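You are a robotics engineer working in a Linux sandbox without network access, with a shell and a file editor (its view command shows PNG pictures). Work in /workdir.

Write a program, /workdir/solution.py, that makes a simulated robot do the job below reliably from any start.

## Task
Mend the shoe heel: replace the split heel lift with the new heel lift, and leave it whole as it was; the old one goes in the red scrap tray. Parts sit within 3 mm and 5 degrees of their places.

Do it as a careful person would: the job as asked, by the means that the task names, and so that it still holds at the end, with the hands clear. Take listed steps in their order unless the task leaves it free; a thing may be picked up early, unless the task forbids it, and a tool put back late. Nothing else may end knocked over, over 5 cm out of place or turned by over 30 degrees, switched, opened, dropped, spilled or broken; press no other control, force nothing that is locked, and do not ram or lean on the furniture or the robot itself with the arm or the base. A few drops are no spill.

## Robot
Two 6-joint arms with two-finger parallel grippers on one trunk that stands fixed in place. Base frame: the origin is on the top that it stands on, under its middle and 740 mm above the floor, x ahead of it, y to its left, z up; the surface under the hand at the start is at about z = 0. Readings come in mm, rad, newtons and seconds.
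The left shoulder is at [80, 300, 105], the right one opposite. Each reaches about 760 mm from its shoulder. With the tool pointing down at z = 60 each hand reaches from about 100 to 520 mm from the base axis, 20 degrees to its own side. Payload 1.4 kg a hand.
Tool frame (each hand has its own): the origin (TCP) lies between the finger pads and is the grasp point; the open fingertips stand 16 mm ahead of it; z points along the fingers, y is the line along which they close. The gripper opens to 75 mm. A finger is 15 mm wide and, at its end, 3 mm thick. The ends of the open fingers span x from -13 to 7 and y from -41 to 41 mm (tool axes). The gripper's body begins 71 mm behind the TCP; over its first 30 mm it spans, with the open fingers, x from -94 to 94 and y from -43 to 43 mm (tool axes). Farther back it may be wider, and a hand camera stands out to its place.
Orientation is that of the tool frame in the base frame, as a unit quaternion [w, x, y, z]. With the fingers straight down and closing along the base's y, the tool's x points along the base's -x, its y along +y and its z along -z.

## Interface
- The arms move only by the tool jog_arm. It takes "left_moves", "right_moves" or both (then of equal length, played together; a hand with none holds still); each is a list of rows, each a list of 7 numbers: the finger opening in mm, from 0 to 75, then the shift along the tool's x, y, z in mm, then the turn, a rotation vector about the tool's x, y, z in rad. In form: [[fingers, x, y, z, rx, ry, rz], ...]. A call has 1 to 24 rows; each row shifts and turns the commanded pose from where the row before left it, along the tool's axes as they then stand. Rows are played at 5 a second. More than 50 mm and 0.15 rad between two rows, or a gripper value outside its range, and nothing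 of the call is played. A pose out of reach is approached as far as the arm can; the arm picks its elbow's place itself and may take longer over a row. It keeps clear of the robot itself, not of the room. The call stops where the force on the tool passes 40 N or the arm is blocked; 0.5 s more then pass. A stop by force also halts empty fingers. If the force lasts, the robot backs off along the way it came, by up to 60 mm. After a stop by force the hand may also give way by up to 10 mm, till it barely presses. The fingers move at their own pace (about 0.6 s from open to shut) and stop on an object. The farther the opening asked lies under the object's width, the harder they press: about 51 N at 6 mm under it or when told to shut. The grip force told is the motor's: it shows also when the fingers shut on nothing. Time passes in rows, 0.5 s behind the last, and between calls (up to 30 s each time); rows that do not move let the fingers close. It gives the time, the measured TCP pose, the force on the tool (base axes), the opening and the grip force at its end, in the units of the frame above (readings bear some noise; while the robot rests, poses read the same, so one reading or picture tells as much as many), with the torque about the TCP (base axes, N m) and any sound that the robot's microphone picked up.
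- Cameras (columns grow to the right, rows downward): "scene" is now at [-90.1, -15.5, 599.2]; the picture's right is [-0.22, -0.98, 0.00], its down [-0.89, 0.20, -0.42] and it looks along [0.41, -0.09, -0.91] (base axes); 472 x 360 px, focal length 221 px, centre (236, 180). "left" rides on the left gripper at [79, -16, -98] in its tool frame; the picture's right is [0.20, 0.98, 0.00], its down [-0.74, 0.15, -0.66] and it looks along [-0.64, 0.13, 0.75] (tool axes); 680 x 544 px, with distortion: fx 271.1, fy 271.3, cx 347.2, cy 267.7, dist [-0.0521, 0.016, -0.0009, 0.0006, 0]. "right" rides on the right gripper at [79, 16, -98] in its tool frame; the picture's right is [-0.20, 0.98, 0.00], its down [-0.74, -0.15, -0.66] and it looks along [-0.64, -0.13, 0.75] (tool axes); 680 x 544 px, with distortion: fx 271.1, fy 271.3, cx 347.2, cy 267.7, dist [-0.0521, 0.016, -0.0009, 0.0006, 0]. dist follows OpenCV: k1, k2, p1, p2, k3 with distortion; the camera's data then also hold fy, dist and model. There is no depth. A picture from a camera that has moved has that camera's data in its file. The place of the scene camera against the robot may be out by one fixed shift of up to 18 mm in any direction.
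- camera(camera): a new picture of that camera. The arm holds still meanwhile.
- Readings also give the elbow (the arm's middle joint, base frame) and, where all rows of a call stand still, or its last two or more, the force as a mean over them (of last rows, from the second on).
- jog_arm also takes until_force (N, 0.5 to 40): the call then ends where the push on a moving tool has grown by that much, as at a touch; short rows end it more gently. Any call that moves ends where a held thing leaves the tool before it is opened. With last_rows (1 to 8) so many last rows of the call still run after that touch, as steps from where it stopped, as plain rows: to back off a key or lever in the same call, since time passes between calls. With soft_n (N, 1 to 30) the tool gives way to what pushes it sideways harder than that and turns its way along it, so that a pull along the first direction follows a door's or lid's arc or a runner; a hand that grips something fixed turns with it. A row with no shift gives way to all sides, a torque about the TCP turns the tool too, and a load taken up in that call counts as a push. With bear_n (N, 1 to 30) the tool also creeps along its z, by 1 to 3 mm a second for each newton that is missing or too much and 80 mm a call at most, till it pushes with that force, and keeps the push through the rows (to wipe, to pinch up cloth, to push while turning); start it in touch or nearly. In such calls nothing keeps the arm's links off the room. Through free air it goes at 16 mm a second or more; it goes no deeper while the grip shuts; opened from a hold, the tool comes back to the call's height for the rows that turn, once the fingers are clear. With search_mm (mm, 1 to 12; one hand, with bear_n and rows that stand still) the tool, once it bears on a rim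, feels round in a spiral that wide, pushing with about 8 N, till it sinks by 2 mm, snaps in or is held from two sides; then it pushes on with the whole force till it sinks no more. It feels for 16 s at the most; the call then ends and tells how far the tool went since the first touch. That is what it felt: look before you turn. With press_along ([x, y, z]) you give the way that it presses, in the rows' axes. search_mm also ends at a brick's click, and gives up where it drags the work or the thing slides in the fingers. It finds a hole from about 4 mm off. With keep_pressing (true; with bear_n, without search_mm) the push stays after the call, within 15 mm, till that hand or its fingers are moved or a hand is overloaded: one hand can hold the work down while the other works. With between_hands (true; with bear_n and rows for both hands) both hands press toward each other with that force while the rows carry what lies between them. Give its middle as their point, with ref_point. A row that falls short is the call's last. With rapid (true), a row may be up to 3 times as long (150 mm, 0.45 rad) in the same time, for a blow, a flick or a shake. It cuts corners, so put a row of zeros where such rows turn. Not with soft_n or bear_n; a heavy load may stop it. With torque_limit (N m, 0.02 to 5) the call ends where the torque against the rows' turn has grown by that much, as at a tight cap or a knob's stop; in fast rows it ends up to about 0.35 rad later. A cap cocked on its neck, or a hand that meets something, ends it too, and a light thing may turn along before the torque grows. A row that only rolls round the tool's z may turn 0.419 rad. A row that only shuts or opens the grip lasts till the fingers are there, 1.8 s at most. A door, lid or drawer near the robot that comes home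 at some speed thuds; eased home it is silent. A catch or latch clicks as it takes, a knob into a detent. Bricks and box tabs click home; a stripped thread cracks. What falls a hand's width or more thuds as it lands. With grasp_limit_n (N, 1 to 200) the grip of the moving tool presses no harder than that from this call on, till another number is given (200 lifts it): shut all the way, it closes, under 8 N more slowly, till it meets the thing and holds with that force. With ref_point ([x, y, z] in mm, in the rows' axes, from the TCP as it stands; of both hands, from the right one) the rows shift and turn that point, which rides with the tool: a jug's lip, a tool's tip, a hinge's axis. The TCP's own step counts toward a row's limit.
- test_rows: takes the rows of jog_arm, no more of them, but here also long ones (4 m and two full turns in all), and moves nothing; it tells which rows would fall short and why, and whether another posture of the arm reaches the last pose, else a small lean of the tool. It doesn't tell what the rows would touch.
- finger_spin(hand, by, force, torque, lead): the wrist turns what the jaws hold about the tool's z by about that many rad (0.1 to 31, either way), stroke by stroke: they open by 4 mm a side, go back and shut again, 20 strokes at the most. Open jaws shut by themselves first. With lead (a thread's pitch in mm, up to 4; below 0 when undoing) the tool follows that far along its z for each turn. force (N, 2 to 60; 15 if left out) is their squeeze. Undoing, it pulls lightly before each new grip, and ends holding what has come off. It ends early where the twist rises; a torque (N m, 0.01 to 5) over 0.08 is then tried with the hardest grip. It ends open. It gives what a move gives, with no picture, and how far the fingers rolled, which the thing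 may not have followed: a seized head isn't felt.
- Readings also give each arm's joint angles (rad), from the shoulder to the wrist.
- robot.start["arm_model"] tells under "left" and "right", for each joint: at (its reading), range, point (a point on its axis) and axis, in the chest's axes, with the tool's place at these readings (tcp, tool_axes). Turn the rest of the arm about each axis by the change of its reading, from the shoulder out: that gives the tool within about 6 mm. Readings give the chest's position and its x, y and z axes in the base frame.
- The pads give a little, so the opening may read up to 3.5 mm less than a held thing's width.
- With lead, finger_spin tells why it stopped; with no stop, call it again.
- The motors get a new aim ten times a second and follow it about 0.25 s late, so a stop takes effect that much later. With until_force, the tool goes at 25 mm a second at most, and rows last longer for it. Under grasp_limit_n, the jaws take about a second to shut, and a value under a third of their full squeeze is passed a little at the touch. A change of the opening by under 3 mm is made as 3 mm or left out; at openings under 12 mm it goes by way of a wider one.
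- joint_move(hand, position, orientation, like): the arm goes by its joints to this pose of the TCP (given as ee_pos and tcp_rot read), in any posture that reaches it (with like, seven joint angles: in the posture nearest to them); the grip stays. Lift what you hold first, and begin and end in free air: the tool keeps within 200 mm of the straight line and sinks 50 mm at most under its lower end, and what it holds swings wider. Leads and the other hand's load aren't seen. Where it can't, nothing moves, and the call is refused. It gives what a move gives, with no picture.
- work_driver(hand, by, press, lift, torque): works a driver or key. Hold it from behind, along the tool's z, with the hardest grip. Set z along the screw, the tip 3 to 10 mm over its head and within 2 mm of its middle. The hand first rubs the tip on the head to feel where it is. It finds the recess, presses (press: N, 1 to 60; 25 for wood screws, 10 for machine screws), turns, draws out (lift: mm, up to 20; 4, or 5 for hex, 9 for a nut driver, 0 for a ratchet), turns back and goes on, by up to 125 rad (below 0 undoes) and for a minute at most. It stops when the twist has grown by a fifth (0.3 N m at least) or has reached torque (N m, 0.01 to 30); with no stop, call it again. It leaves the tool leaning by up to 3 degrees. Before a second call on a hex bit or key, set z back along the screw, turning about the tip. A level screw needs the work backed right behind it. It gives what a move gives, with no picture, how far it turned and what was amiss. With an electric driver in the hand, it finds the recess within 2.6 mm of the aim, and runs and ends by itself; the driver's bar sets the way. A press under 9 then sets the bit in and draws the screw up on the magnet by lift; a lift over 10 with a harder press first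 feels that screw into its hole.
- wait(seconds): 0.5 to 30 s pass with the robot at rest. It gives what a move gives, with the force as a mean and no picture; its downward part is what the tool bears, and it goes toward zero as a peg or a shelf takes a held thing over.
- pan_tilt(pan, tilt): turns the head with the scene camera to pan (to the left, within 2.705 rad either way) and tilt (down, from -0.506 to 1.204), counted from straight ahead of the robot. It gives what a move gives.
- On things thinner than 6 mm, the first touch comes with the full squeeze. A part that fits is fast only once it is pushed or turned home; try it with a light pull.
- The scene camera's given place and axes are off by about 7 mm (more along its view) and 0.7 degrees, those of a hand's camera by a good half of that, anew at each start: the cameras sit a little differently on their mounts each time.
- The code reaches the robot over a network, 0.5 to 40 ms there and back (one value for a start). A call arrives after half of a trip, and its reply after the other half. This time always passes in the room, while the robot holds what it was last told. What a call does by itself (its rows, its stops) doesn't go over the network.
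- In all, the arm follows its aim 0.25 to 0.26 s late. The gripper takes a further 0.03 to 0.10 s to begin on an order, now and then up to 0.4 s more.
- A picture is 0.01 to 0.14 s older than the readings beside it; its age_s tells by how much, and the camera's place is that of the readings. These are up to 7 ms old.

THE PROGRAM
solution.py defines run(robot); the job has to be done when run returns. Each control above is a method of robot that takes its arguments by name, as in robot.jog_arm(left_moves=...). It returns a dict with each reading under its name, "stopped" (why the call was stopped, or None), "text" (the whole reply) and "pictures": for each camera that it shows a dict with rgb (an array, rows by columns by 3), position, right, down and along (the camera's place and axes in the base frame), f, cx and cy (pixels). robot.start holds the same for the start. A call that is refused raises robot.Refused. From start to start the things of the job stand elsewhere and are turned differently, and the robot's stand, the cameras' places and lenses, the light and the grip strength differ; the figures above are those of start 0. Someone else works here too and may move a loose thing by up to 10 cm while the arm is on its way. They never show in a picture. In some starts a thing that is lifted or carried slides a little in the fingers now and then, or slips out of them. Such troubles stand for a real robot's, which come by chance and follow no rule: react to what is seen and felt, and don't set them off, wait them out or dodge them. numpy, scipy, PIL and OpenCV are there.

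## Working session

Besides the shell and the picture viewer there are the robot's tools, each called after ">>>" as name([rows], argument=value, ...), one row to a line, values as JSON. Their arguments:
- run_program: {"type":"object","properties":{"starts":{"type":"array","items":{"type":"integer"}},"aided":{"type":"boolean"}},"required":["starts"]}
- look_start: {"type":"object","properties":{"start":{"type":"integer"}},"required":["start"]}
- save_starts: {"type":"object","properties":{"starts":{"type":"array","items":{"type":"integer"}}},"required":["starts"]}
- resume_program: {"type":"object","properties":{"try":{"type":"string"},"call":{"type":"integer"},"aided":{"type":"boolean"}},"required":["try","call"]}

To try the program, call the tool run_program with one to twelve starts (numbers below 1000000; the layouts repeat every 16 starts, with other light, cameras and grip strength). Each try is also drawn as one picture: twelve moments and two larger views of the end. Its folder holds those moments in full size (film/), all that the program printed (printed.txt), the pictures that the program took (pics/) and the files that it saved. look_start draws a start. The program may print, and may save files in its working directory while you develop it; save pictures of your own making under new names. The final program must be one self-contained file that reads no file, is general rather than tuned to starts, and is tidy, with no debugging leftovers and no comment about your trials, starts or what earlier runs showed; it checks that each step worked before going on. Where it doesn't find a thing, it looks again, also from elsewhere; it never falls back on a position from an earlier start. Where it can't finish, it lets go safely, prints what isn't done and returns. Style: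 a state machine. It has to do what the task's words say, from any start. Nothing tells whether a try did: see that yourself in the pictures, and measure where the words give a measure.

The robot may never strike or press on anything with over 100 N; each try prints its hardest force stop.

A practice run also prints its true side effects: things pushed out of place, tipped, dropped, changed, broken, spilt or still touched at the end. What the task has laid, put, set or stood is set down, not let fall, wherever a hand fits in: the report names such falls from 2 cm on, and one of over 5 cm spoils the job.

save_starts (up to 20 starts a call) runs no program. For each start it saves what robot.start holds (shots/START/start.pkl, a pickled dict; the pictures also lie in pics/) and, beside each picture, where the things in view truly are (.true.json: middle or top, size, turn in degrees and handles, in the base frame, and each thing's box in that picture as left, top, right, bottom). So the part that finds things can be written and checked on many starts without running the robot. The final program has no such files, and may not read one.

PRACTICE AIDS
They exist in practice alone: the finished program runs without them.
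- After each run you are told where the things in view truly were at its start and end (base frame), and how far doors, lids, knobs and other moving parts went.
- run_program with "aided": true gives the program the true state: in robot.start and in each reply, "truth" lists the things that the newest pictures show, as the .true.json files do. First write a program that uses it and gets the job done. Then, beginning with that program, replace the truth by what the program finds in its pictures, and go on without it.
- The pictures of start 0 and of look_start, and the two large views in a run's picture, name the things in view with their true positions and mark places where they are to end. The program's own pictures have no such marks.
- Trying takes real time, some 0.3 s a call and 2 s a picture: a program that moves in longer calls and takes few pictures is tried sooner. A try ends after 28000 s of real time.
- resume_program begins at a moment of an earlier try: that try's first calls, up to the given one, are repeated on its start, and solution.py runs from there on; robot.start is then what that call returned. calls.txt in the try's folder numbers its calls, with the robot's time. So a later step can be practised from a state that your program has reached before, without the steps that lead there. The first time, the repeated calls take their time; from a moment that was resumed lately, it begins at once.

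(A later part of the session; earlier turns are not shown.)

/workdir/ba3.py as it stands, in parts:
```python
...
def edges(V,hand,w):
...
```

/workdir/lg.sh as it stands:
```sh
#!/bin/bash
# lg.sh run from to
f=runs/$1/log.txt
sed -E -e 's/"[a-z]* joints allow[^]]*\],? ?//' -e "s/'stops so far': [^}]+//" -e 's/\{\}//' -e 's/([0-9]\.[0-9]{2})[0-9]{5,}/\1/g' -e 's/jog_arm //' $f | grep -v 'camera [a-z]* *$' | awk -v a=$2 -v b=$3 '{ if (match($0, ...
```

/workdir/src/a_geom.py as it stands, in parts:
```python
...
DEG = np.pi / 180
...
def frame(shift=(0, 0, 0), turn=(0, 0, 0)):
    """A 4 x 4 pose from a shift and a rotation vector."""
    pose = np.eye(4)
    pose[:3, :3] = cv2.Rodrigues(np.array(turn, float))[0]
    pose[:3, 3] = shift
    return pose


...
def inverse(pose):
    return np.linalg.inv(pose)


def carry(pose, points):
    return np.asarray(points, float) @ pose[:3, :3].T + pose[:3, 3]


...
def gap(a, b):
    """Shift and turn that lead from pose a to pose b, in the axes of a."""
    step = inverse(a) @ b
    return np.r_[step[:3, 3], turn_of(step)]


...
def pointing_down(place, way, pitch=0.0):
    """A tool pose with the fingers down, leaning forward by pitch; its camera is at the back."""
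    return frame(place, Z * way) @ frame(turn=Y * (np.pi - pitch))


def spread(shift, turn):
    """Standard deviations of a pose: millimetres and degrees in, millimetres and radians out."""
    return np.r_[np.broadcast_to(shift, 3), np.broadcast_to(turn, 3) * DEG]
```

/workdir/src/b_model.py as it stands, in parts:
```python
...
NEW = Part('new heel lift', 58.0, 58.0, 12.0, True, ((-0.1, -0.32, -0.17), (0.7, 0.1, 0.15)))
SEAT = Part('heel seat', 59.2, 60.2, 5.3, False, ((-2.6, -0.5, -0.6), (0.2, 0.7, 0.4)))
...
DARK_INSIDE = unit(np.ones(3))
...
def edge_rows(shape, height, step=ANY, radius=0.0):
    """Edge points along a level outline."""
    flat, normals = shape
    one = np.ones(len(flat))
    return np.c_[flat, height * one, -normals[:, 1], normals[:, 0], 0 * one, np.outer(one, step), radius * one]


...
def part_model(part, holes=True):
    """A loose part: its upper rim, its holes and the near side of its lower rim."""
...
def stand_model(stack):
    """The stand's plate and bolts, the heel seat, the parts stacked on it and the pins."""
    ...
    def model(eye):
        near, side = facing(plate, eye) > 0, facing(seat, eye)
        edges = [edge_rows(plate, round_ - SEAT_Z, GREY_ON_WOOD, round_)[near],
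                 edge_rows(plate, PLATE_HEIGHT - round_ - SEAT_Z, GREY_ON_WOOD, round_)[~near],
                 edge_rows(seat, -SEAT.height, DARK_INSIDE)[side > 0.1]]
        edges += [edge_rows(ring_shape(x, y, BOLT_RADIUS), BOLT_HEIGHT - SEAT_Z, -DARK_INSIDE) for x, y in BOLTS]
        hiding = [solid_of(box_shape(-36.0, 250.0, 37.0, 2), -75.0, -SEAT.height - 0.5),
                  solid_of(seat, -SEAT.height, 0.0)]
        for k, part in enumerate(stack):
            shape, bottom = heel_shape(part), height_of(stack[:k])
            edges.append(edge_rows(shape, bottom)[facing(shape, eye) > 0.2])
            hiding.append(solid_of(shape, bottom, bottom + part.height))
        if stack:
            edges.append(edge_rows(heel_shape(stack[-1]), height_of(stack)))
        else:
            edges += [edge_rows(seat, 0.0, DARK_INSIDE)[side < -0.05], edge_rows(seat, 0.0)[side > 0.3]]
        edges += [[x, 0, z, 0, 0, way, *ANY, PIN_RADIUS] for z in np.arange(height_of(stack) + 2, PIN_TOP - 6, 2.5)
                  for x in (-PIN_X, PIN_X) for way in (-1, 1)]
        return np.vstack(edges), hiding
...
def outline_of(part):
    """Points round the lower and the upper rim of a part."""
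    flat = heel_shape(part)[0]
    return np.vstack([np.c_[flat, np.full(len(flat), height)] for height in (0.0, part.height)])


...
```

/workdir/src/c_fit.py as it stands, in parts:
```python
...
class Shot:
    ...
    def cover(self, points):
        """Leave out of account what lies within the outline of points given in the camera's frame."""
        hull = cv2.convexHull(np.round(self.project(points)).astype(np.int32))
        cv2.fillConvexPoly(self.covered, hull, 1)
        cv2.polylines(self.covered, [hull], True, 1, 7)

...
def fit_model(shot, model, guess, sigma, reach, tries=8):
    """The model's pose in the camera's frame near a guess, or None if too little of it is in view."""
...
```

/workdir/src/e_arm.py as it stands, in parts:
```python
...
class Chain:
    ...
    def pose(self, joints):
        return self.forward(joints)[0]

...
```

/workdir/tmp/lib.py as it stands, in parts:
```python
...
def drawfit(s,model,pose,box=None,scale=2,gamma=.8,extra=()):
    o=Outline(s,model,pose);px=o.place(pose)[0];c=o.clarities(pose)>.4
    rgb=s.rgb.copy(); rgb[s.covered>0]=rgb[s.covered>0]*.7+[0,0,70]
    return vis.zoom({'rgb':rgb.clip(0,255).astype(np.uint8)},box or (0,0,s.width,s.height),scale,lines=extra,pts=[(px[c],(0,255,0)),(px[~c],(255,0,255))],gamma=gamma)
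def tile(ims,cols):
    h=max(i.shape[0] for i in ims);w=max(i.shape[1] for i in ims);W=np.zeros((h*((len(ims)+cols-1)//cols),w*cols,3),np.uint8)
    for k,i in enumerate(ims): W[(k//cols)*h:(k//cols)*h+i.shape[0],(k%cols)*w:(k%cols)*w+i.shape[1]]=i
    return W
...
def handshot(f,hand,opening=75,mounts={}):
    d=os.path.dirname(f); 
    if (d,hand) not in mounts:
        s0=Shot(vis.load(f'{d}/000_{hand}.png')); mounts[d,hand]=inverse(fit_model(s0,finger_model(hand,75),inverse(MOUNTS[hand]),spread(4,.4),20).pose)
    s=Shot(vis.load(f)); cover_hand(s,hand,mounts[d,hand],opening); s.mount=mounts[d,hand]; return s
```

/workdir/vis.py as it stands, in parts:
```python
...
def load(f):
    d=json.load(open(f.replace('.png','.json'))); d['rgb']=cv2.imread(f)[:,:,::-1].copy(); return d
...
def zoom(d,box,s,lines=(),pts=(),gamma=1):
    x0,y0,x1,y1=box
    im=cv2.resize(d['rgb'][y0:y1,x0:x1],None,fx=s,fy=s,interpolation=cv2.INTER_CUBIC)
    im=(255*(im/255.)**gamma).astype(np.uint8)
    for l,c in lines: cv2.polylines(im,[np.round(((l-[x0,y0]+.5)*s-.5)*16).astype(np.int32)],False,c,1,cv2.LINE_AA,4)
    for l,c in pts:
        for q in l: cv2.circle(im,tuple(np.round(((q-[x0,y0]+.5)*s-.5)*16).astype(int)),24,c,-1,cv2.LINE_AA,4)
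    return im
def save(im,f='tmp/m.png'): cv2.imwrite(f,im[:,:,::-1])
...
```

```bash
cd /workdir; ./lg.sh 017_start9 155 188 | grep -v "stand False" | sed -E 's/off \[[^]]*\]//; s/ T \[[^]]*\]//'; ./lg.sh 017_start1 22 36 | sed -E 's/off \[[^]]*\]//; s/ T \[[^]]*\]//'; ls runs/017_start1/pics | grep left.png | head -16 | tr '\n' ' '
```

```text
== pick_up rubber heel tip t=226.9 #155
   #156 232.5 left 24 [165.1, 558.9, 180.0] F [0.4, 1.3, 1.6] g 75.0 0.1 
   #157 234.4 left 7 [163.9, 559.0, 92.3] F [0.49, -0.17, 0.82] g 75.0 0.1 
    inspect rubber heel tip [180.3 567.4   1.9] True 0.98/66 [180.2 564.2  -0.5]
    grips left [(21.0, 0, 15), (20.5, 0, 20), (20.0, 0, 25), (19.5, 0, 30)]
    grips right []
   #159 236.7 left 7 [184.6, 553.1, 56.5] F [-0.47, 0.07, 0.92] g 75.0 0.1 
      part rubber heel tip 0.98/67 (array([180.4, 565.7,   0.8]), 66, 2, [-0.87, -0.18, -0.27])
   #161 238.2 left 4 [184.4, 556.5, 38.1] F [-0.06, 0.27, 1.25] g 75.0 0.1 
      part rubber heel tip 0.98/67 (array([180.4, 565.4,   1.1]), 66, 2, [-0.88, -0.18, -0.25])
   #163 239.9 left 5 [184.3, 555.3, 21.3] F [0.54, -0.32, 1.52] g 75.0 0.0 
      approach err [-1.1 -0.2  1.1]
      part rubber heel tip 0.98/67 (array([180.5, 565.6,   1.4]), 66, 2, [-0.99, -0.17, -0.23])
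   #165 241.3 left 3 [184.6, 554.7, 20.1] F [0.18, -0.2, 1.8] g 50.5 55.3 
   #166 243.1 left 6 [184.2, 552.2, 59.2] F [0.62, 0.15, -1.56] g 50.5 55.4 
      held rubber heel tip 0.91/67 tips [ 0.8 -1.2  8.2] rot [  1.  -13.    1.4] tint [-1.14, -0.17, -0.25]
== park rubber heel tip t=243.1 #167
   #168 245.3 left 8 [181.3, 543.0, 185.1] F [0.3, 0.34, -1.32] g 50.5 55.8 
      held rubber heel tip 0.85/67 tips [ 0.1 -1.5  8.9] rot [  0.7 -12.6   1.3] tint [-1.02, -0.18, -0.28]
   #170 247.5 left 8 [183.8, 556.1, 68.0] F [-0.01, -0.05, 0.51] g 50.5 55.7 
      held rubber heel tip 0.85/67 tips [ 0.2 -1.5  8.8] rot [  1.  -12.5   1.4] tint [-1.10, -0.18, -0.27]
   #172 249.4 left 6 [183.0, 553.3, 26.7] F [-0.55, 0.45, 1.03] g 50.5 55.6 
   #173 250.9 left 5 [182.7, 553.3, 22.1] F [-0.15, -1.31, 9.56] g 50.5 55.5 
      push (12,) 7.4 lag [  4.  29.  24. -46.   4.  -0.]
   #174 252.1 left 3 [182.6, 553.5, 22.6] F [-0.41, -1.49, 3.83] g 50.5 55.6 
   #175 253.4 left 3 [182.7, 553.7, 22.8] F [-0.09, 0.19, 0.03] g 74.6 0.1 
   #176 254.9 left 5 [183.0, 553.9, 56.4] F [0.07, 0.05, -1.31] g 74.6 0.0 
== pick_up rubber heel tip t=254.9 #176
   #177 256.7 left 6 [164.4, 561.3, 91.8] F [-0.65, -2.38, -0.8] g 74.6 0.1 
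    inspect rubber heel tip [178.  568.3  -0.6] True 0.98/66 [176.5 562.7   0.6]
    grips left [(21.0, 0, 15), (20.5, 0, 20), (20.0, 0, 25), (19.5, 0, 30)]
    grips right []
   #179 259.0 left 7 [180.5, 553.9, 61.2] F [-0.46, 0.38, 1.14] g 74.6 0.0 
      part rubber heel tip 0.98/66 (array([176.7, 564.3,   1.1]), 68, 2, [-0.86, -0.18, -0.27])
   #181 260.5 left 4 [181.0, 554.2, 37.9] F [-0.55, 0.16, 1.47] g 74.6 0.1 
      part rubber heel tip 0.98/67 (array([177., 564.,   1.]), 67, 2, [-0.91, -0.18, -0.27])
   #183 262.1 left 5 [182.5, 554.8, 19.8] F [0.46, -0.04, 1.39] g 74.6 0.0 
      approach err [ 0.3  0.8 -0.3]
      part rubber heel tip 0.98/67 (array([176.8, 563.8,   1.4]), 68, 2, [-1.02, -0.17, -0.23])
   #185 263.5 left 3 [182.6, 554.9, 19.1] F [0.15, -0.57, 2.87] g 50.7 55.3 
   #186 265.3 left 6 [182.9, 553.8, 58.9] F [0.51, 0.19, -1.61] g 50.7 55.9 
      held rubber heel tip 0.89/67 tips [ 2.8 -1.3  7.7] rot [  1.3 -12.9   0.7] tint [-1.19, -0.18, -0.25]
== park rubber heel tip t=265.3 #187
   #188 267.6 left 8 [180.8, 543.4, 183.8] F [0.35, -0.22, -1.5] g 50.7 55.4 
      held rubber heel tip 0.87/67 tips [ 2.5 -1.4  8. ] rot [  1.1 -12.7   0.7] tint [-1.03, -0.18, -0.30]
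   #22 34.1 left 6 [251.2, 170.8, 165.4] F [-1.78, 0.99, -2.35] g 53.1 60.2 {'heard': 'pop'}
   #23 35.6 left 5 [251.2, 170.9, 185.7] F [-1.93, 0.88, -2.64] g 53.1 59.8 
      held rubber heel tip 0.90/67 tips [ 4.9 -0.5  6.5] rot [ -0.1 -18.4  -0.5] tint [-1.80, -0.20, -0.28]
      stand True 0.97/131 [257.1 169.5 102. ] -89.4  held@stand [ 1.  -0.1 63.9] [0.  0.4 0.1]
== park rubber heel tip t=35.6 #24
   #25 40.9 left 23 [176.9, 548.4, 181.8] F [-0.98, -2.29, -2.42] g 53.1 60.6 
      held rubber heel tip 0.90/67 tips [ 4.6 -0.7  7.1] rot [ -0.4 -17.3  -0.5] tint [-1.08, -0.21, -0.30]
   #27 45.5 left 7 [37.0, 571.0, 184.3] F [-0.25, 0.91, 0.87] g 53.1 60.2 
      held rubber heel tip 0.92/67 tips [ 4.5 -0.7  7.2] rot [ -0.5 -17.3  -0.9] tint [-1.46, -0.18, -0.23]
   #29 50.7 left 11 [287.9, 456.2, 180.3] F [0.35, -0.1, -0.15] g 53.1 59.9 
      held rubber heel tip 0.92/67 tips [ 4.3 -0.7  7.3] rot [ -0.3 -17.2  -0.4] tint [-1.13, -0.25, -0.31]
   #31 55.4 left 8 [332.4, 298.6, 178.6] F [2.4, -0.09, 1.26] g 53.1 59.8 
      held rubber heel tip 0.94/67 tips [ 4.6 -0.6  7.1] rot [ -0.2 -17.3  -0.3] tint [-1.5, -0.20, -0.28]
   #33 58.3 left 7 [296.1, 159.9, 183.8] F [-0.63, 0.73, -1.7] g 53.1 60.4 
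      held rubber heel tip 0.95/67 tips [ 4.6 -0.6  7.1] rot [ -0.2 -17.2  -0.3] tint [-1.5, -0.18, -0.23]
   !! Trouble('there is no room to set the rubber heel tip down') 
== recover rubber heel tip t=58.3 #34
   #35 59.3 joint_move left 0 [296.2, 159.8, 183.9] F [0.1, -0.4, -0.6] g 53.1 59.9 
   #36 60.4 left 3 [295.9, 159.9, 193.3] F [-1.49, 1.23, -2.52] g 53.1 59.5 
== park rubber heel tip t=60.4 #36
000_left.png 017_left.png 019_left.png 021_left.png 024_left.png 028_left.png 031_left.png 033_left.png 036_left.png 038_left.png 041_left.png 046_left.png 048_left.png 051_left.png 053_left.png 056_left.png 
```

```bash
cd /workdir; cat runs/017_start1/calls.txt | sed -n 26,36p | cut -c1-150; python3 mont.py runs/017_start1/pics/0{31,33,36,38}_left.png -o tmp/m.png -c 2 -s 0.9; head -c 600 mont.py
```

```text
26 40.9 s camera
27 45.5 s jog_arm
28 45.5 s camera
29 50.7 s jog_arm
30 50.7 s camera
31 55.4 s jog_arm
32 55.4 s camera
33 58.3 s jog_arm
34 58.3 s camera
35 59.3 s joint_move
36 60.4 s jog_arm
import sys
from PIL import Image, ImageDraw
def mont(files,out,cols=3,scale=1,crop=None,rot=0):
    ims=[]
    for f in files:
        im=Image.open(f).convert('RGB')
        if crop: im=im.crop(crop)
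        if rot: im=im.rotate(rot,expand=True)
        im=im.resize((int(im.width*scale),int(im.height*scale)),Image.LANCZOS)
        ImageDraw.Draw(im).text((3,3),'/'.join(f.split('/')[-3:]).replace('pics/',''),fill=(0,255,0))
        ims.append(im)
    w=max(i.width for i in ims);h=max(i.height for i in ims)
    W=Image.new('RGB',(w*min(cols,len(ims)),h*((len(ims)+cols-1)//cols)))
    for k,i in
```

View /workdir/tmp/m.png

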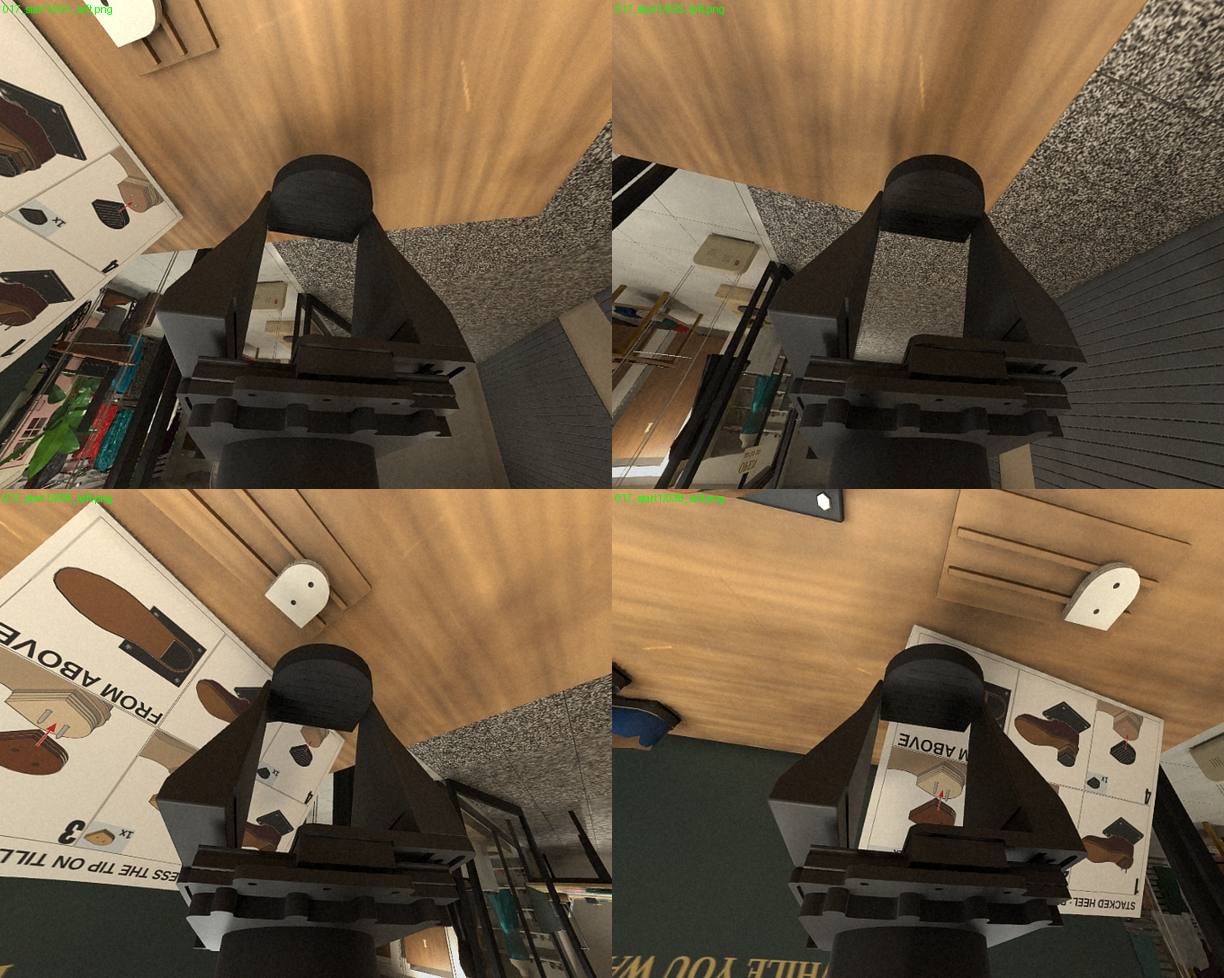

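```bash
cd /workdir; cat >> tmp/lib.py <<'E'
def runpics(run):
    """call number -> picture file"""
    calls=[l.split() for l in open(f'runs/{run}/calls.txt')]
    ns=[int(c[0]) for c in calls if c[-1]=='camera']
    fs=[f for f in sorted(glob.glob(f'runs/{run}/pics/*.png'),key=lambda f:int(os.path.basename(f).split('_')[0])) if not os.path.basename(f).startswith('000')]
    assert len(ns)==len(fs),(len(ns),len(fs))
    return dict(zip(ns,fs))
E
cat > tmp/t.py <<'E'
exec(open('tmp/lib.py').read())
P=runpics('017_start9')
ims=[]
for n in (18,26,164,167):
    print(n,P.get(n))
    if n in P: ims.append(vis.zoom(vis.load(P[n]),(250,130,470,310),3.2,gamma=.55))
from PIL import Image
Image.fromarray(tile(ims,2)).save('tmp/m.png')
E
python3 - < tmp/t.py; ./lg.sh 017_start9 16 28
```

```text
18 runs/017_start9/pics/022_left.png
26 runs/017_start9/pics/031_left.png
164 runs/017_start9/pics/193_left.png
167 runs/017_start9/pics/196_left.png
   #17 29.6 left 6 [252.6, 24.3, 142.5] F [1.32, -2.66, 1.26] T [0.09, 0.0, 0.0] g 75.0 0.2 
      approach err [-0.7 -1.1 -2.7]
      stand True 0.95/169 [265.6  26.5 102. ] -89.8 off [ 0.  -0.1 -0.2 -1.5  3.2 -0.2] 
   #19 31.5 left 6 [254.5, 23.3, 143.9] F [1.45, -2.99, 1.35] T [0.06, -0.01, 0.02] g 75.0 0.0 
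      approach err [ 0.8 -1.7 -1.7]
      stand True 0.95/169 [265.5  26.3 102. ] -89.9 off [ 0.  -0.1 -0.2 -1.5  3.2 -0.2] 
   #21 33.4 left 6 [254.2, 24.6, 144.6] F [1.82, -2.19, 1.23] T [0.11, 0.0, 0.05] g 75.0 0.1 
      approach err [ 0.1 -0.2 -1.1]
      stand True 0.96/169 [265.2  26.2 102. ] -89.9 off [ 0.  -0.1 -0.2 -1.6  3.2 -0.2] 
   #23 34.9 left 3 [253.5, 24.2, 144.6] F [1.48, -2.79, 0.83] T [0.24, 0.07, 0.03] g 53.1 56.8 
   #24 36.6 left 6 [254.1, 23.8, 163.2] F [-1.67, 1.52, -1.87] T [-0.01, -0.05, 0.02] g 53.1 56.4 {'heard': 'pop'}
   #25 38.2 left 5 [254.1, 24.3, 187.7] F [-2.26, 2.3, -2.3] T [0.0, -0.08, 0.01] g 53.1 55.7 
      held rubber heel tip 0.87/67 tips [ 5.1 -0.7  4.7] rot [ -0.6 -14.5   0.1] tint [-1.86, -0.12, -0.21]
      stand True 0.96/132 [265.9  26.4 102. ] -90.0 off [ 0.  -0.1 -0.2 -1.7  3.1 -0.2] held@stand [ 2.2  0.6 66.9] [ 0.  -0.4 -0.2]
== park rubber heel tip t=38.2 #26
   #27 43.5 left 23 [182.3, 541.4, 184.8] F [0.47, 2.04, 0.96] T [-0.02, -0.01, -0.05] g 53.1 55.8 
      held rubber heel tip 0.87/67 tips [ 4.7 -0.9  5.4] rot [ -1.1 -13.   -0.4] tint [-1.00, -0.18, -0.28]
```

View /workdir/tmp/m.png

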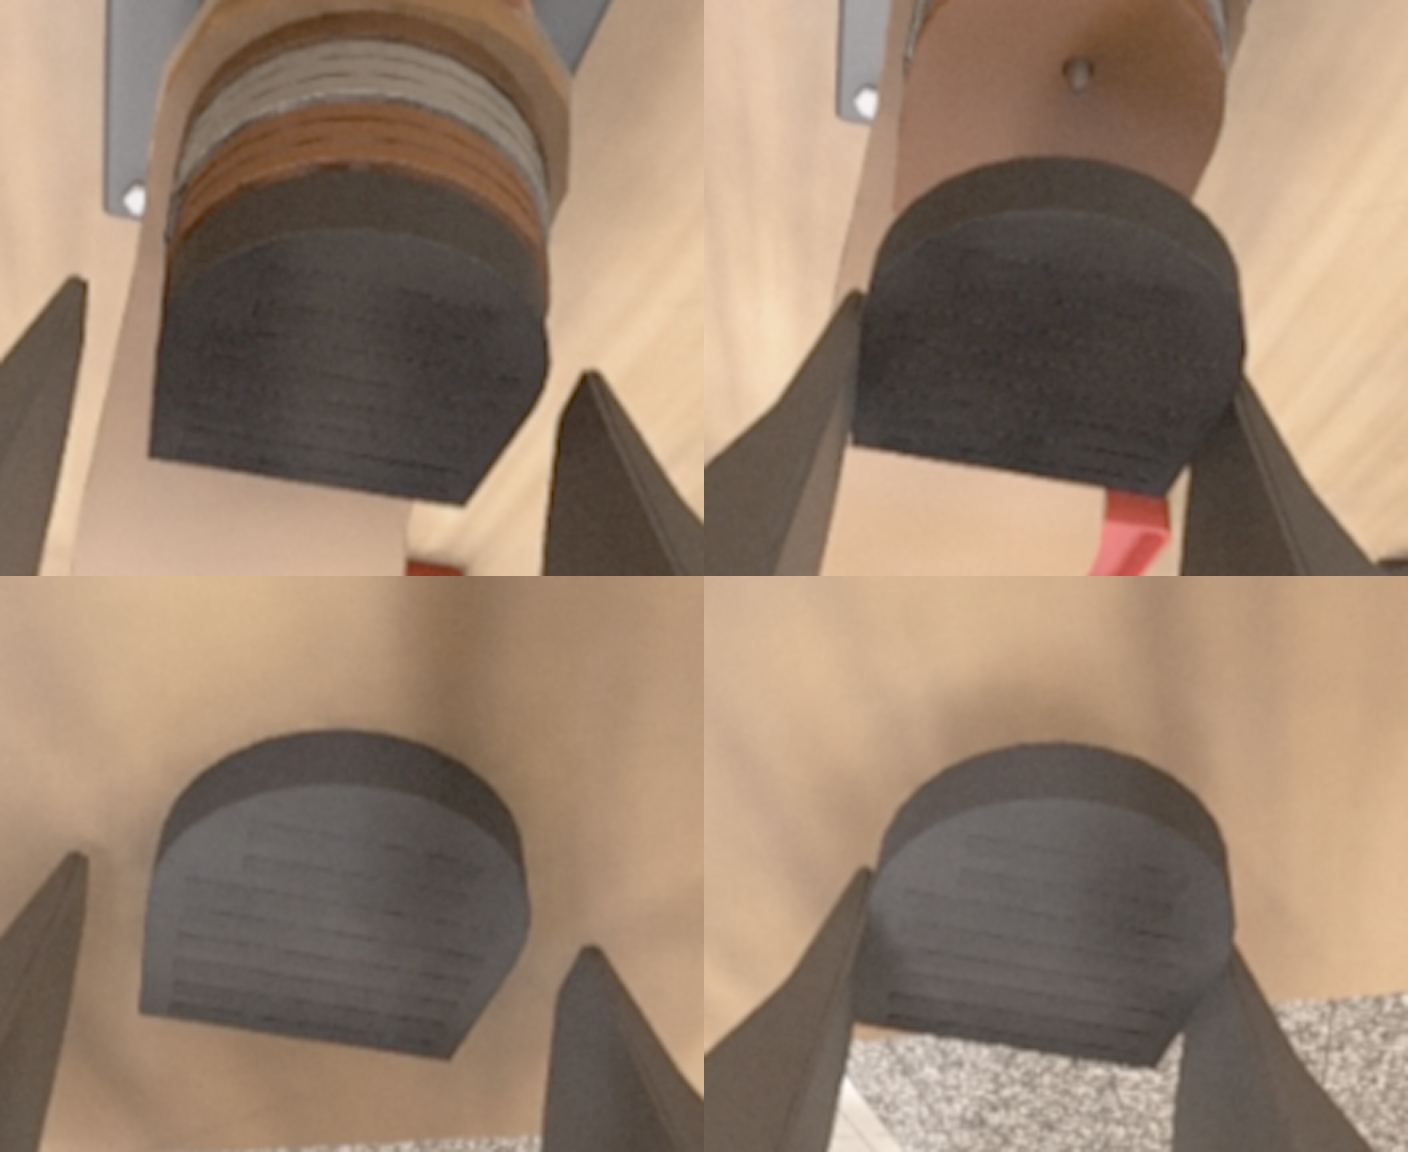

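```bash
cd /workdir; cat > tmp/t.py <<'E'
exec(open('tmp/lib.py').read())
P=runpics('017_start5')
from PIL import Image
s=handshot(P[103],'left',57)
ih=inverse(pointing_down((3,0,5.5),0,15*DEG)@frame(-Z*16))
f=fit_model(s,part_model(NEW),inverse(s.mount)@ih,spread(3,4),12); s.cover(carry(f.pose,outline_of(NEW)))
held=f.pose
g=held@frame(-Z*34)
dice=np.random.default_rng(1); res=[]
for k in range(30):
    st=dice.normal(size=6)*spread(1.5,2.5)
    f=fit_model(s,stand_model([]),g@frame(st[:3],st[3:]),spread(5,2.5),20,tries=0)
    res.append((round(f.score,3),f.count,np.round(gap(f.pose,held)*[1,1,1,57,57,57],1).tolist(),f))
res.sort(key=lambda r:-r[0])
for r in res[::2]: print(r[:3])
a=res[0]; b=next(r for r in res if abs(r[2][4]-a[2][4])>1.5)
print(a[:3],b[:3], a[3].doubt, b[3].doubt)
Image.fromarray(tile([drawfit(s,stand_model([]),r[3].pose,(220,0,480,260),2.8) for r in (a,b)],2)).save('tmp/m.png')
E
python3 - < tmp/t.py
```

```text
(np.float64(0.879), 96, [-0.3, -0.2, 34.9, 0.0, 0.4, 0.3])
(np.float64(0.879), 96, [-0.3, -0.2, 34.9, 0.0, 0.4, 0.3])
(np.float64(0.878), 96, [-0.2, -0.2, 34.8, 0.0, 0.5, 0.3])
(np.float64(0.875), 94, [-0.4, -0.1, 34.9, -0.0, 0.4, 0.3])
(np.float64(0.872), 97, [-0.1, -0.4, 34.9, 0.1, 0.5, 0.3])
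(np.float64(0.871), 95, [-4.2, -0.6, 35.1, 0.3, -1.4, 0.4])
(np.float64(0.871), 95, [-4.2, -0.6, 35.2, 0.3, -1.4, 0.5])
(np.float64(0.851), 96, [-1.3, -3.0, 34.2, 1.2, -0.2, 0.4])
(np.float64(0.835), 99, [2.6, -1.7, 33.0, 0.5, 1.6, 0.1])
(np.float64(0.834), 98, [-1.5, -2.9, 34.2, 1.1, -0.2, 0.4])
(np.float64(0.828), 99, [2.8, -2.1, 33.2, 0.7, 1.7, 0.1])
(np.float64(0.816), 99, [1.6, -1.3, 33.6, 0.4, 1.1, 0.2])
(np.float64(0.814), 99, [1.4, -1.3, 33.7, 0.4, 1.1, 0.2])
(np.float64(0.763), 96, [-4.7, -1.1, 36.4, 0.4, -2.0, 1.6])
(np.float64(0.717), 100, [4.1, -0.8, 34.0, 0.2, 2.4, 0.1])
(np.float64(0.879), 96, [-0.3, -0.2, 34.9, 0.0, 0.4, 0.3]) (np.float64(0.872), 95, [-4.2, -0.6, 35.2, 0.3, -1.4, 0.5]) [0.28 0.15 0.54 0.   0.   0.  ] [0.26 0.14 0.44 0.   0.   0.  ]
```

View /workdir/tmp/m.png

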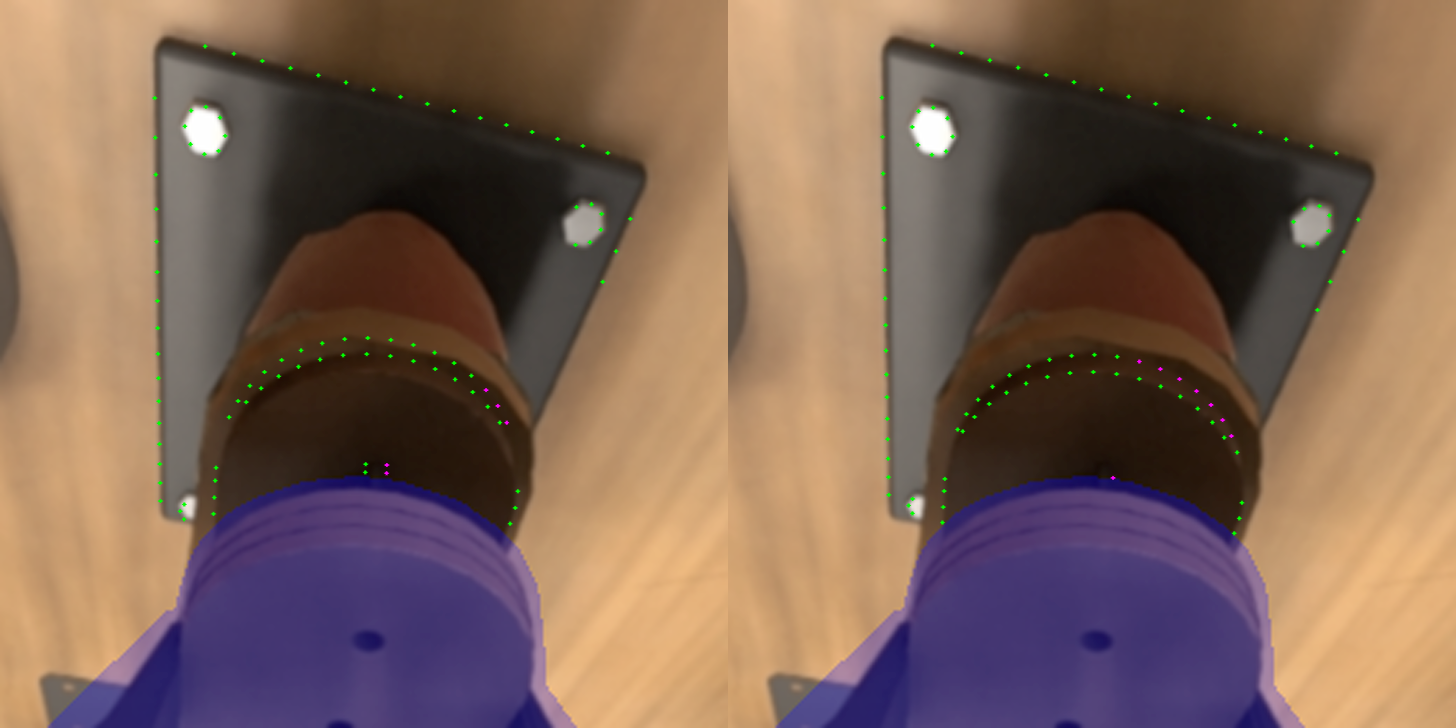

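```bash
cd /workdir; cat >> tmp/lib.py <<'E'
E
cat > tmp/sub.py <<'E'
def sub(p,a,b,n=1):
    p=p if '/' in p or p.startswith('dev') else next(f for f in __import__('glob').glob('src/*.py') if f.startswith('src/'+p+'_'))
    s=open(p).read(); assert s.count(a)==n,(p,a,s.count(a)); open(p,'w').write(s.replace(a,b))
E
python3 - <<'E'
exec(open('tmp/sub.py').read())
sub('b',"edge_rows(seat, -SEAT.height, DARK_INSIDE)[side > 0.1]]","edge_rows(seat, -SEAT.height, 0.5 * DARK_INSIDE)[side > 0.1]]")
sub('b',"""            edges += [edge_rows(seat, 0.0, DARK_INSIDE)[side < -0.05], edge_rows(seat, 0.0)[side > 0.3]]
""","""            edges.append(edge_rows(seat, 0.0, 0.5 * DARK_INSIDE)[side < -0.05])
""")
E
cat > tmp/t.py <<'E'
exec(open('tmp/lib.py').read())
for run,ns,zs in (('017_start5',(98,101,103,105,127,129,136,138,140,142),(70,34,34,30,33,30,33,34,21,0)),('016_start0',(122,125,127,129,131,133,135),(73,36,34,34,32,16,0))):
  P=runpics(run)
  for n,z in zip(ns,zs):
    s=handshot(P[n],'left',57)
    ih=inverse(pointing_down((3,0,5.5),0,15*DEG)@frame(-Z*16))
    f=fit_model(s,part_model(NEW),inverse(s.mount)@ih,spread(3,4),12); s.cover(carry(f.pose,outline_of(NEW)))
    held=f.pose
    g=held@frame(-Z*z)
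    dice=np.random.default_rng(1); res=[]
    for k in range(10):
        st=dice.normal(size=6)*spread(2.5,1.5)
        f=fit_model(s,stand_model([]),g@frame(st[:3],st[3:]),spread(5,2.5),20)
        res.append(np.r_[f.score,f.count,gap(f.pose,held)*[1,1,1,57,57,57]])
    res=np.array(res); print(run,n,np.median(res,0),'spread',np.ptp(res,axis=0)[2:5],f.doubt[:3])
E
python3 - < tmp/t.py
```

```text
017_start5 98 [  0.87 114.    -0.98   1.92  70.32   0.11   0.68   0.81] spread [0.03 0.02 0.04] [0.24 0.09 0.49]
017_start5 101 [ 0.86 79.    0.43  0.49 34.38 -0.54  1.17 -0.27] spread [3.22 3.58 0.85] [0.31 0.16 0.54]
017_start5 103 [ 0.84 83.   -1.12 -1.83 34.25  0.67 -0.02  0.39] spread [3.52 7.88 1.35] [0.36 0.2  0.59]
017_start5 105 [ 0.86 77.   -1.22 -2.49 29.99  1.16 -0.93  0.23] spread [1.09 7.2  0.75] [0.37 0.26 0.55]
017_start5 127 [ 0.86 79.   -1.36 -1.7  32.73  0.47  0.59  0.45] spread [3.16 2.36 0.91] [0.36 0.25 0.59]
017_start5 129 [ 0.86 77.   -1.05 -1.44 29.96  0.79 -0.27  0.33] spread [0.71 8.09 0.47] [0.37 0.27 0.57]
017_start5 136 [ 0.83 82.    2.64 -1.62 32.21  0.5   2.34  0.12] spread [3.51 3.07 0.93] [0.36 0.19 0.56]
017_start5 138 [ 0.85 85.    0.6   0.05 34.87  0.09  0.04  0.04] spread [3.02 3.45 0.66] [0.28 0.14 0.44]
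017_start5 140 [ 0.86 74.    2.79 -1.66 20.35  0.61  1.38 -0.25] spread [4.71 7.09 0.95] [0.31 0.25 0.51]
017_start5 142 [ 0.85 67.    1.45 -0.85  0.35  0.35  0.98 -0.06] spread [5.19 5.15 1.38] [0.33 0.26 0.44]
016_start0 122 [  0.91 121.    -1.48  -2.53  73.17   1.77  -0.78   1.13] spread [0.04 0.02 0.04] [0.24 0.11 0.49]
016_start0 125 [ 0.93 86.    1.74 -2.95 35.76 -0.56 -0.38 -1.14] spread [0.04 0.02 0.05] [0.24 0.14 0.46]
016_start0 127 [ 0.94 85.    0.58 -1.81 33.56  0.01 -0.37 -0.17] spread [0.61 5.5  0.34] [0.24 0.14 0.45]
016_start0 129 [ 0.93 84.   -0.04 -0.8  34.29  0.18 -0.07 -0.14] spread [2.54 5.96 0.43] [0.25 0.15 0.47]
016_start0 131 [ 0.94 82.    0.57 -0.5  32.05  0.1  -0.29  0.16] spread [0.41 5.37 0.65] [0.24 0.14 0.44]
016_start0 133 [ 0.96 75.   -0.15 -0.36 15.96  0.03  0.14  0.32] spread [2.78 3.64 0.17] [0.27 0.16 0.46]
016_start0 135 [ 0.96 69.5   0.42 -0.31  0.42  0.29 -0.89  0.49] spread [0.08 0.02 0.11] [0.32 0.18 0.47]
```

```bash
cd /workdir; cat > tmp/t.py <<'E'
exec(open('tmp/lib.py').read())
src=open('src/b_model.py').read()
variants={'new':src,'both':src.replace("edges.append(edge_rows(seat, 0.0, 0.5 * DARK_INSIDE)[side < -0.05])","edges += [edge_rows(seat, 0.0, 0.5*DARK_INSIDE)[side < -0.05], edge_rows(seat, 0.0)[side > 0.3]]")}
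for name,code in variants.items():
 exec(code); print(name)
 for run,ns,zs in (('017_start5',(98,101,103,105,124,127,129,133,136,138,140,142),(70,34,34,30,70,33,30,70,33,34,21,0)),('016_start0',(122,125,127,129,131,133,135),(73,36,34,34,32,16,0))):
  P=runpics(run)
  for n,z in zip(ns,zs):
    s=handshot(P[n],'left',57)
    ih=inverse(pointing_down((3,0,5.5),0,15*DEG)@frame(-Z*16))
    f=fit_model(s,part_model(NEW),inverse(s.mount)@ih,spread(3,4),12); s.cover(carry(f.pose,outline_of(NEW)))
    held=f.pose
    dice=np.random.default_rng(1); res=[]
    for k in range(6):
        if z>60: g=held@frame(-Z*z); st=dice.normal(size=6)*spread(2.5,1.5); sig=spread(5,2.5)
        else: g=inverse(s.pose)@W; st=dice.normal(size=6)*spread(1,.2); sig=spread(2,.4)
        f=fit_model(s,stand_model([]),g@frame(st[:3],st[3:]),sig,20 if z>60 else 8)
        res.append(np.r_[f.score,f.count,gap(f.pose,held)*[1,1,1,57,57,57],gap(g,f.pose)*[1,1,1,57,57,57]])
    if z>60: W=s.pose@f.pose
    res=np.array(res); m=np.median(res,0); print(run,n,m[:8].round(1),'move',m[8:].round(1),'spread',np.ptp(res,axis=0)[2:5].round(1))
E
python3 - < tmp/t.py
```

```text
new
017_start5 98 [  0.9 114.   -1.    1.9  70.3   0.1   0.7   0.8] move [ 1.8 -2.1 -0.3 -0.1 -0.7 -0.8] spread [0. 0. 0.]
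017_start5 101 [ 0.9 79.   0.2  0.5 34.7 -0.5  1.1 -0.2] move [-4.3 -0.1  0.2  0.   0.1  0.3] spread [0.2 0.2 0.2]
017_start5 103 [ 0.8 81.  -4.  -0.8 35.5  0.3 -1.2  0.5] move [-4.   0.   1.6 -0.1  0.1  0.3] spread [0.2 0.1 0.1]
017_start5 105 [ 0.8 77.  -4.6 -1.1 31.1  0.7 -2.4  0.4] move [-5.  -0.5  1.7 -0.1  0.2  0.2] spread [0.2 0.1 0.1]
017_start5 124 [  0.9 118.   -3.3  -1.3  71.    1.   -1.5   0.3] move [ 1.4 -0.1 -1.1 -1.   1.5 -0.3] spread [2.7 0.3 0.2]
017_start5 127 [ 0.9 78.  -4.3  0.1 33.7 -0.2 -0.6  0.5] move [-3.5 -0.1  0.1  0.3  0.  -0.1] spread [0.2 0.1 0.1]
017_start5 129 [ 0.8 76.5 -4.2  0.3 30.9  0.2 -1.7  0.4] move [-4.5 -0.7 -0.4  0.1  0.2 -0. ] spread [0.3 0.2 0.2]
017_start5 133 [  0.9 119.   -1.7   1.4  70.8   0.   -0.9  -0. ] move [ 0.6 -1.4 -0.9 -0.   0.9  0. ] spread [0. 0. 0.]
017_start5 136 [ 0.8 80.  -0.7  1.1 33.2 -0.5  0.9  0.1] move [-3.2 -0.8 -0.1  0.2  0.   0.1] spread [0.3 0.2 0.2]
017_start5 138 [ 0.8 85.   0.5  0.  35.   0.1 -0.   0. ] move [-2.9 -1.3  0.2  0.2  0.   0. ] spread [0.1 0.1 0.1]
017_start5 140 [ 0.9 72.   0.2 -0.  21.3 -0.   0.2 -0.2] move [-4.7 -1.8  0.1  0.2  0.1  0. ] spread [0.2 0.2 0.2]
017_start5 142 [ 0.8 68.  -0.2 -0.4  0.9  0.2  0.  -0. ] move [-7.  -2.6 -0.3  0.1  0.1 -0. ] spread [0.3 0.2 0.2]
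016_start0 122 [  0.9 121.   -1.5  -2.5  73.2   1.8  -0.8   1.1] move [ 0.5  0.2 -0.2 -1.8  0.8 -1.1] spread [0. 0. 0.]
016_start0 125 [ 0.9 86.   1.7 -3.  35.9 -0.6 -0.4 -1.1] move [-1.   1.8  0.3  0.  -0.1  0.4] spread [0.1 0.1 0.1]
016_start0 127 [ 0.9 85.   0.5 -1.8 33.7  0.  -0.4 -0.1] move [-1.   2.2  0.2  0.  -0.   0.4] spread [0.1 0.1 0.1]
016_start0 129 [ 0.9 84.  -0.1 -0.8 34.4  0.2 -0.1 -0.1] move [-1.3  2.4  0.1  0.  -0.1  0.4] spread [0.1 0.1 0.1]
016_start0 131 [ 0.9 82.   0.5 -0.5 32.1  0.1 -0.3  0.2] move [-1.2  2.4  0.   0.  -0.   0.4] spread [0.1 0.1 0.1]
016_start0 133 [ 1.  74.  -0.2 -0.3 16.1  0.   0.1  0.4] move [-1.5  2.4 -0.   0.   0.1  0.4] spread [0.2 0.1 0.2]
016_start0 135 [ 1.  70.   0.4 -0.3  0.5  0.3 -0.9  0.5] move [-1.3  2.5 -0.4  0.1  0.1  0.3] spread [0.1 0.1 0.2]
both
017_start5 98 [  0.9 128.   -1.2   1.9  70.3   0.1   0.6   0.8] move [ 1.9 -2.1 -0.3 -0.1 -0.6 -0.8] spread [0. 0. 0.]
017_start5 101 [ 0.9 94.  -0.2  0.6 34.7 -0.6  0.9 -0.2] move [-4.2 -0.2  0.1  0.1  0.2  0.3] spread [0.1 0.1 0.2]
017_start5 103 [ 0.9 95.  -4.4 -0.6 35.4  0.3 -1.4  0.5] move [-3.9 -0.1  1.6  0.   0.2  0.3] spread [0.1 0.1 0.2]
017_start5 105 [ 0.9 92.  -5.  -0.9 31.   0.6 -2.6  0.4] move [-4.9 -0.7  1.7 -0.   0.3  0.2] spread [0.3 0.2 0.2]
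017_start5 124 [  0.9 134.   -4.6  -1.4  71.2   1.1  -2.    0.3] move [ 2.1 -0.  -1.3 -1.1  2.  -0.3] spread [0. 0. 0.]
017_start5 127 [ 0.9 93.  -4.6  0.3 33.7 -0.2 -0.8  0.5] move [-3.5 -0.2  0.1  0.4  0.1 -0. ] spread [0.2 0.1 0.1]
017_start5 129 [ 0.8 91.  -4.8  0.4 30.9  0.1 -2.   0.4] move [-4.2 -0.8 -0.3  0.2  0.4 -0. ] spread [0.2 0.1 0.2]
017_start5 133 [  0.9 133.   -2.1   1.3  70.9   0.   -1.   -0. ] move [ 0.8 -1.4 -0.9 -0.   1.   0. ] spread [0. 0. 0.]
017_start5 136 [ 0.9 93.  -1.1  1.2 33.3 -0.6  0.7  0.1] move [-3.1 -0.9 -0.2  0.3  0.1  0.1] spread [0.2 0.1 0.2]
017_start5 138 [  0.9 100.    0.1   0.1  35.    0.1  -0.2   0. ] move [-2.8 -1.4  0.3  0.2  0.   0. ] spread [0.2 0.1 0.1]
017_start5 140 [ 0.9 87.  -0.1  0.2 21.3 -0.1  0.  -0.2] move [-4.6 -2.   0.1  0.3  0.2  0. ] spread [0.1 0.1 0.1]
017_start5 142 [ 0.8 68.  -0.2 -0.4  1.   0.1 -0.  -0. ] move [-7.1 -2.6 -0.3  0.1  0.   0. ] spread [0.9 0.5 0.2]
016_start0 122 [  0.9 135.   -1.7  -2.5  73.1   1.8  -0.9   1.1] move [ 0.6  0.2 -0.2 -1.8  0.9 -1.1] spread [0. 0. 0.]
016_start0 125 [  0.9 100.    1.6  -3.   35.9  -0.5  -0.4  -1.1] move [-1.1  1.9  0.2  0.  -0.1  0.4] spread [0.1 0.1 0.1]
016_start0 127 [  0.9 100.    0.5  -1.9  33.6   0.   -0.4  -0.1] move [-1.1  2.3  0.1  0.  -0.1  0.4] spread [0.1 0.1 0.1]
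016_start0 129 [ 0.9 99.  -0.1 -0.9 34.4  0.2 -0.1 -0.1] move [-1.4  2.5  0.  -0.  -0.1  0.4] spread [0.1 0.1 0.1]
016_start0 131 [ 0.9 97.   0.5 -0.6 32.1  0.1 -0.3  0.2] move [-1.2  2.4 -0.  -0.  -0.1  0.4] spread [0.1 0.1 0.1]
016_start0 133 [ 0.9 90.  -0.2 -0.4 16.2  0.   0.1  0.4] move [-1.6  2.5 -0.1  0.  -0.   0.4] spread [0.3 0.2 0.2]
016_start0 135 [ 1.  70.   0.3 -0.3  0.5  0.3 -0.9  0.5] move [-1.4  2.6 -0.4  0.1  0.1  0.3] spread [0.1 0.1 0.2]
```

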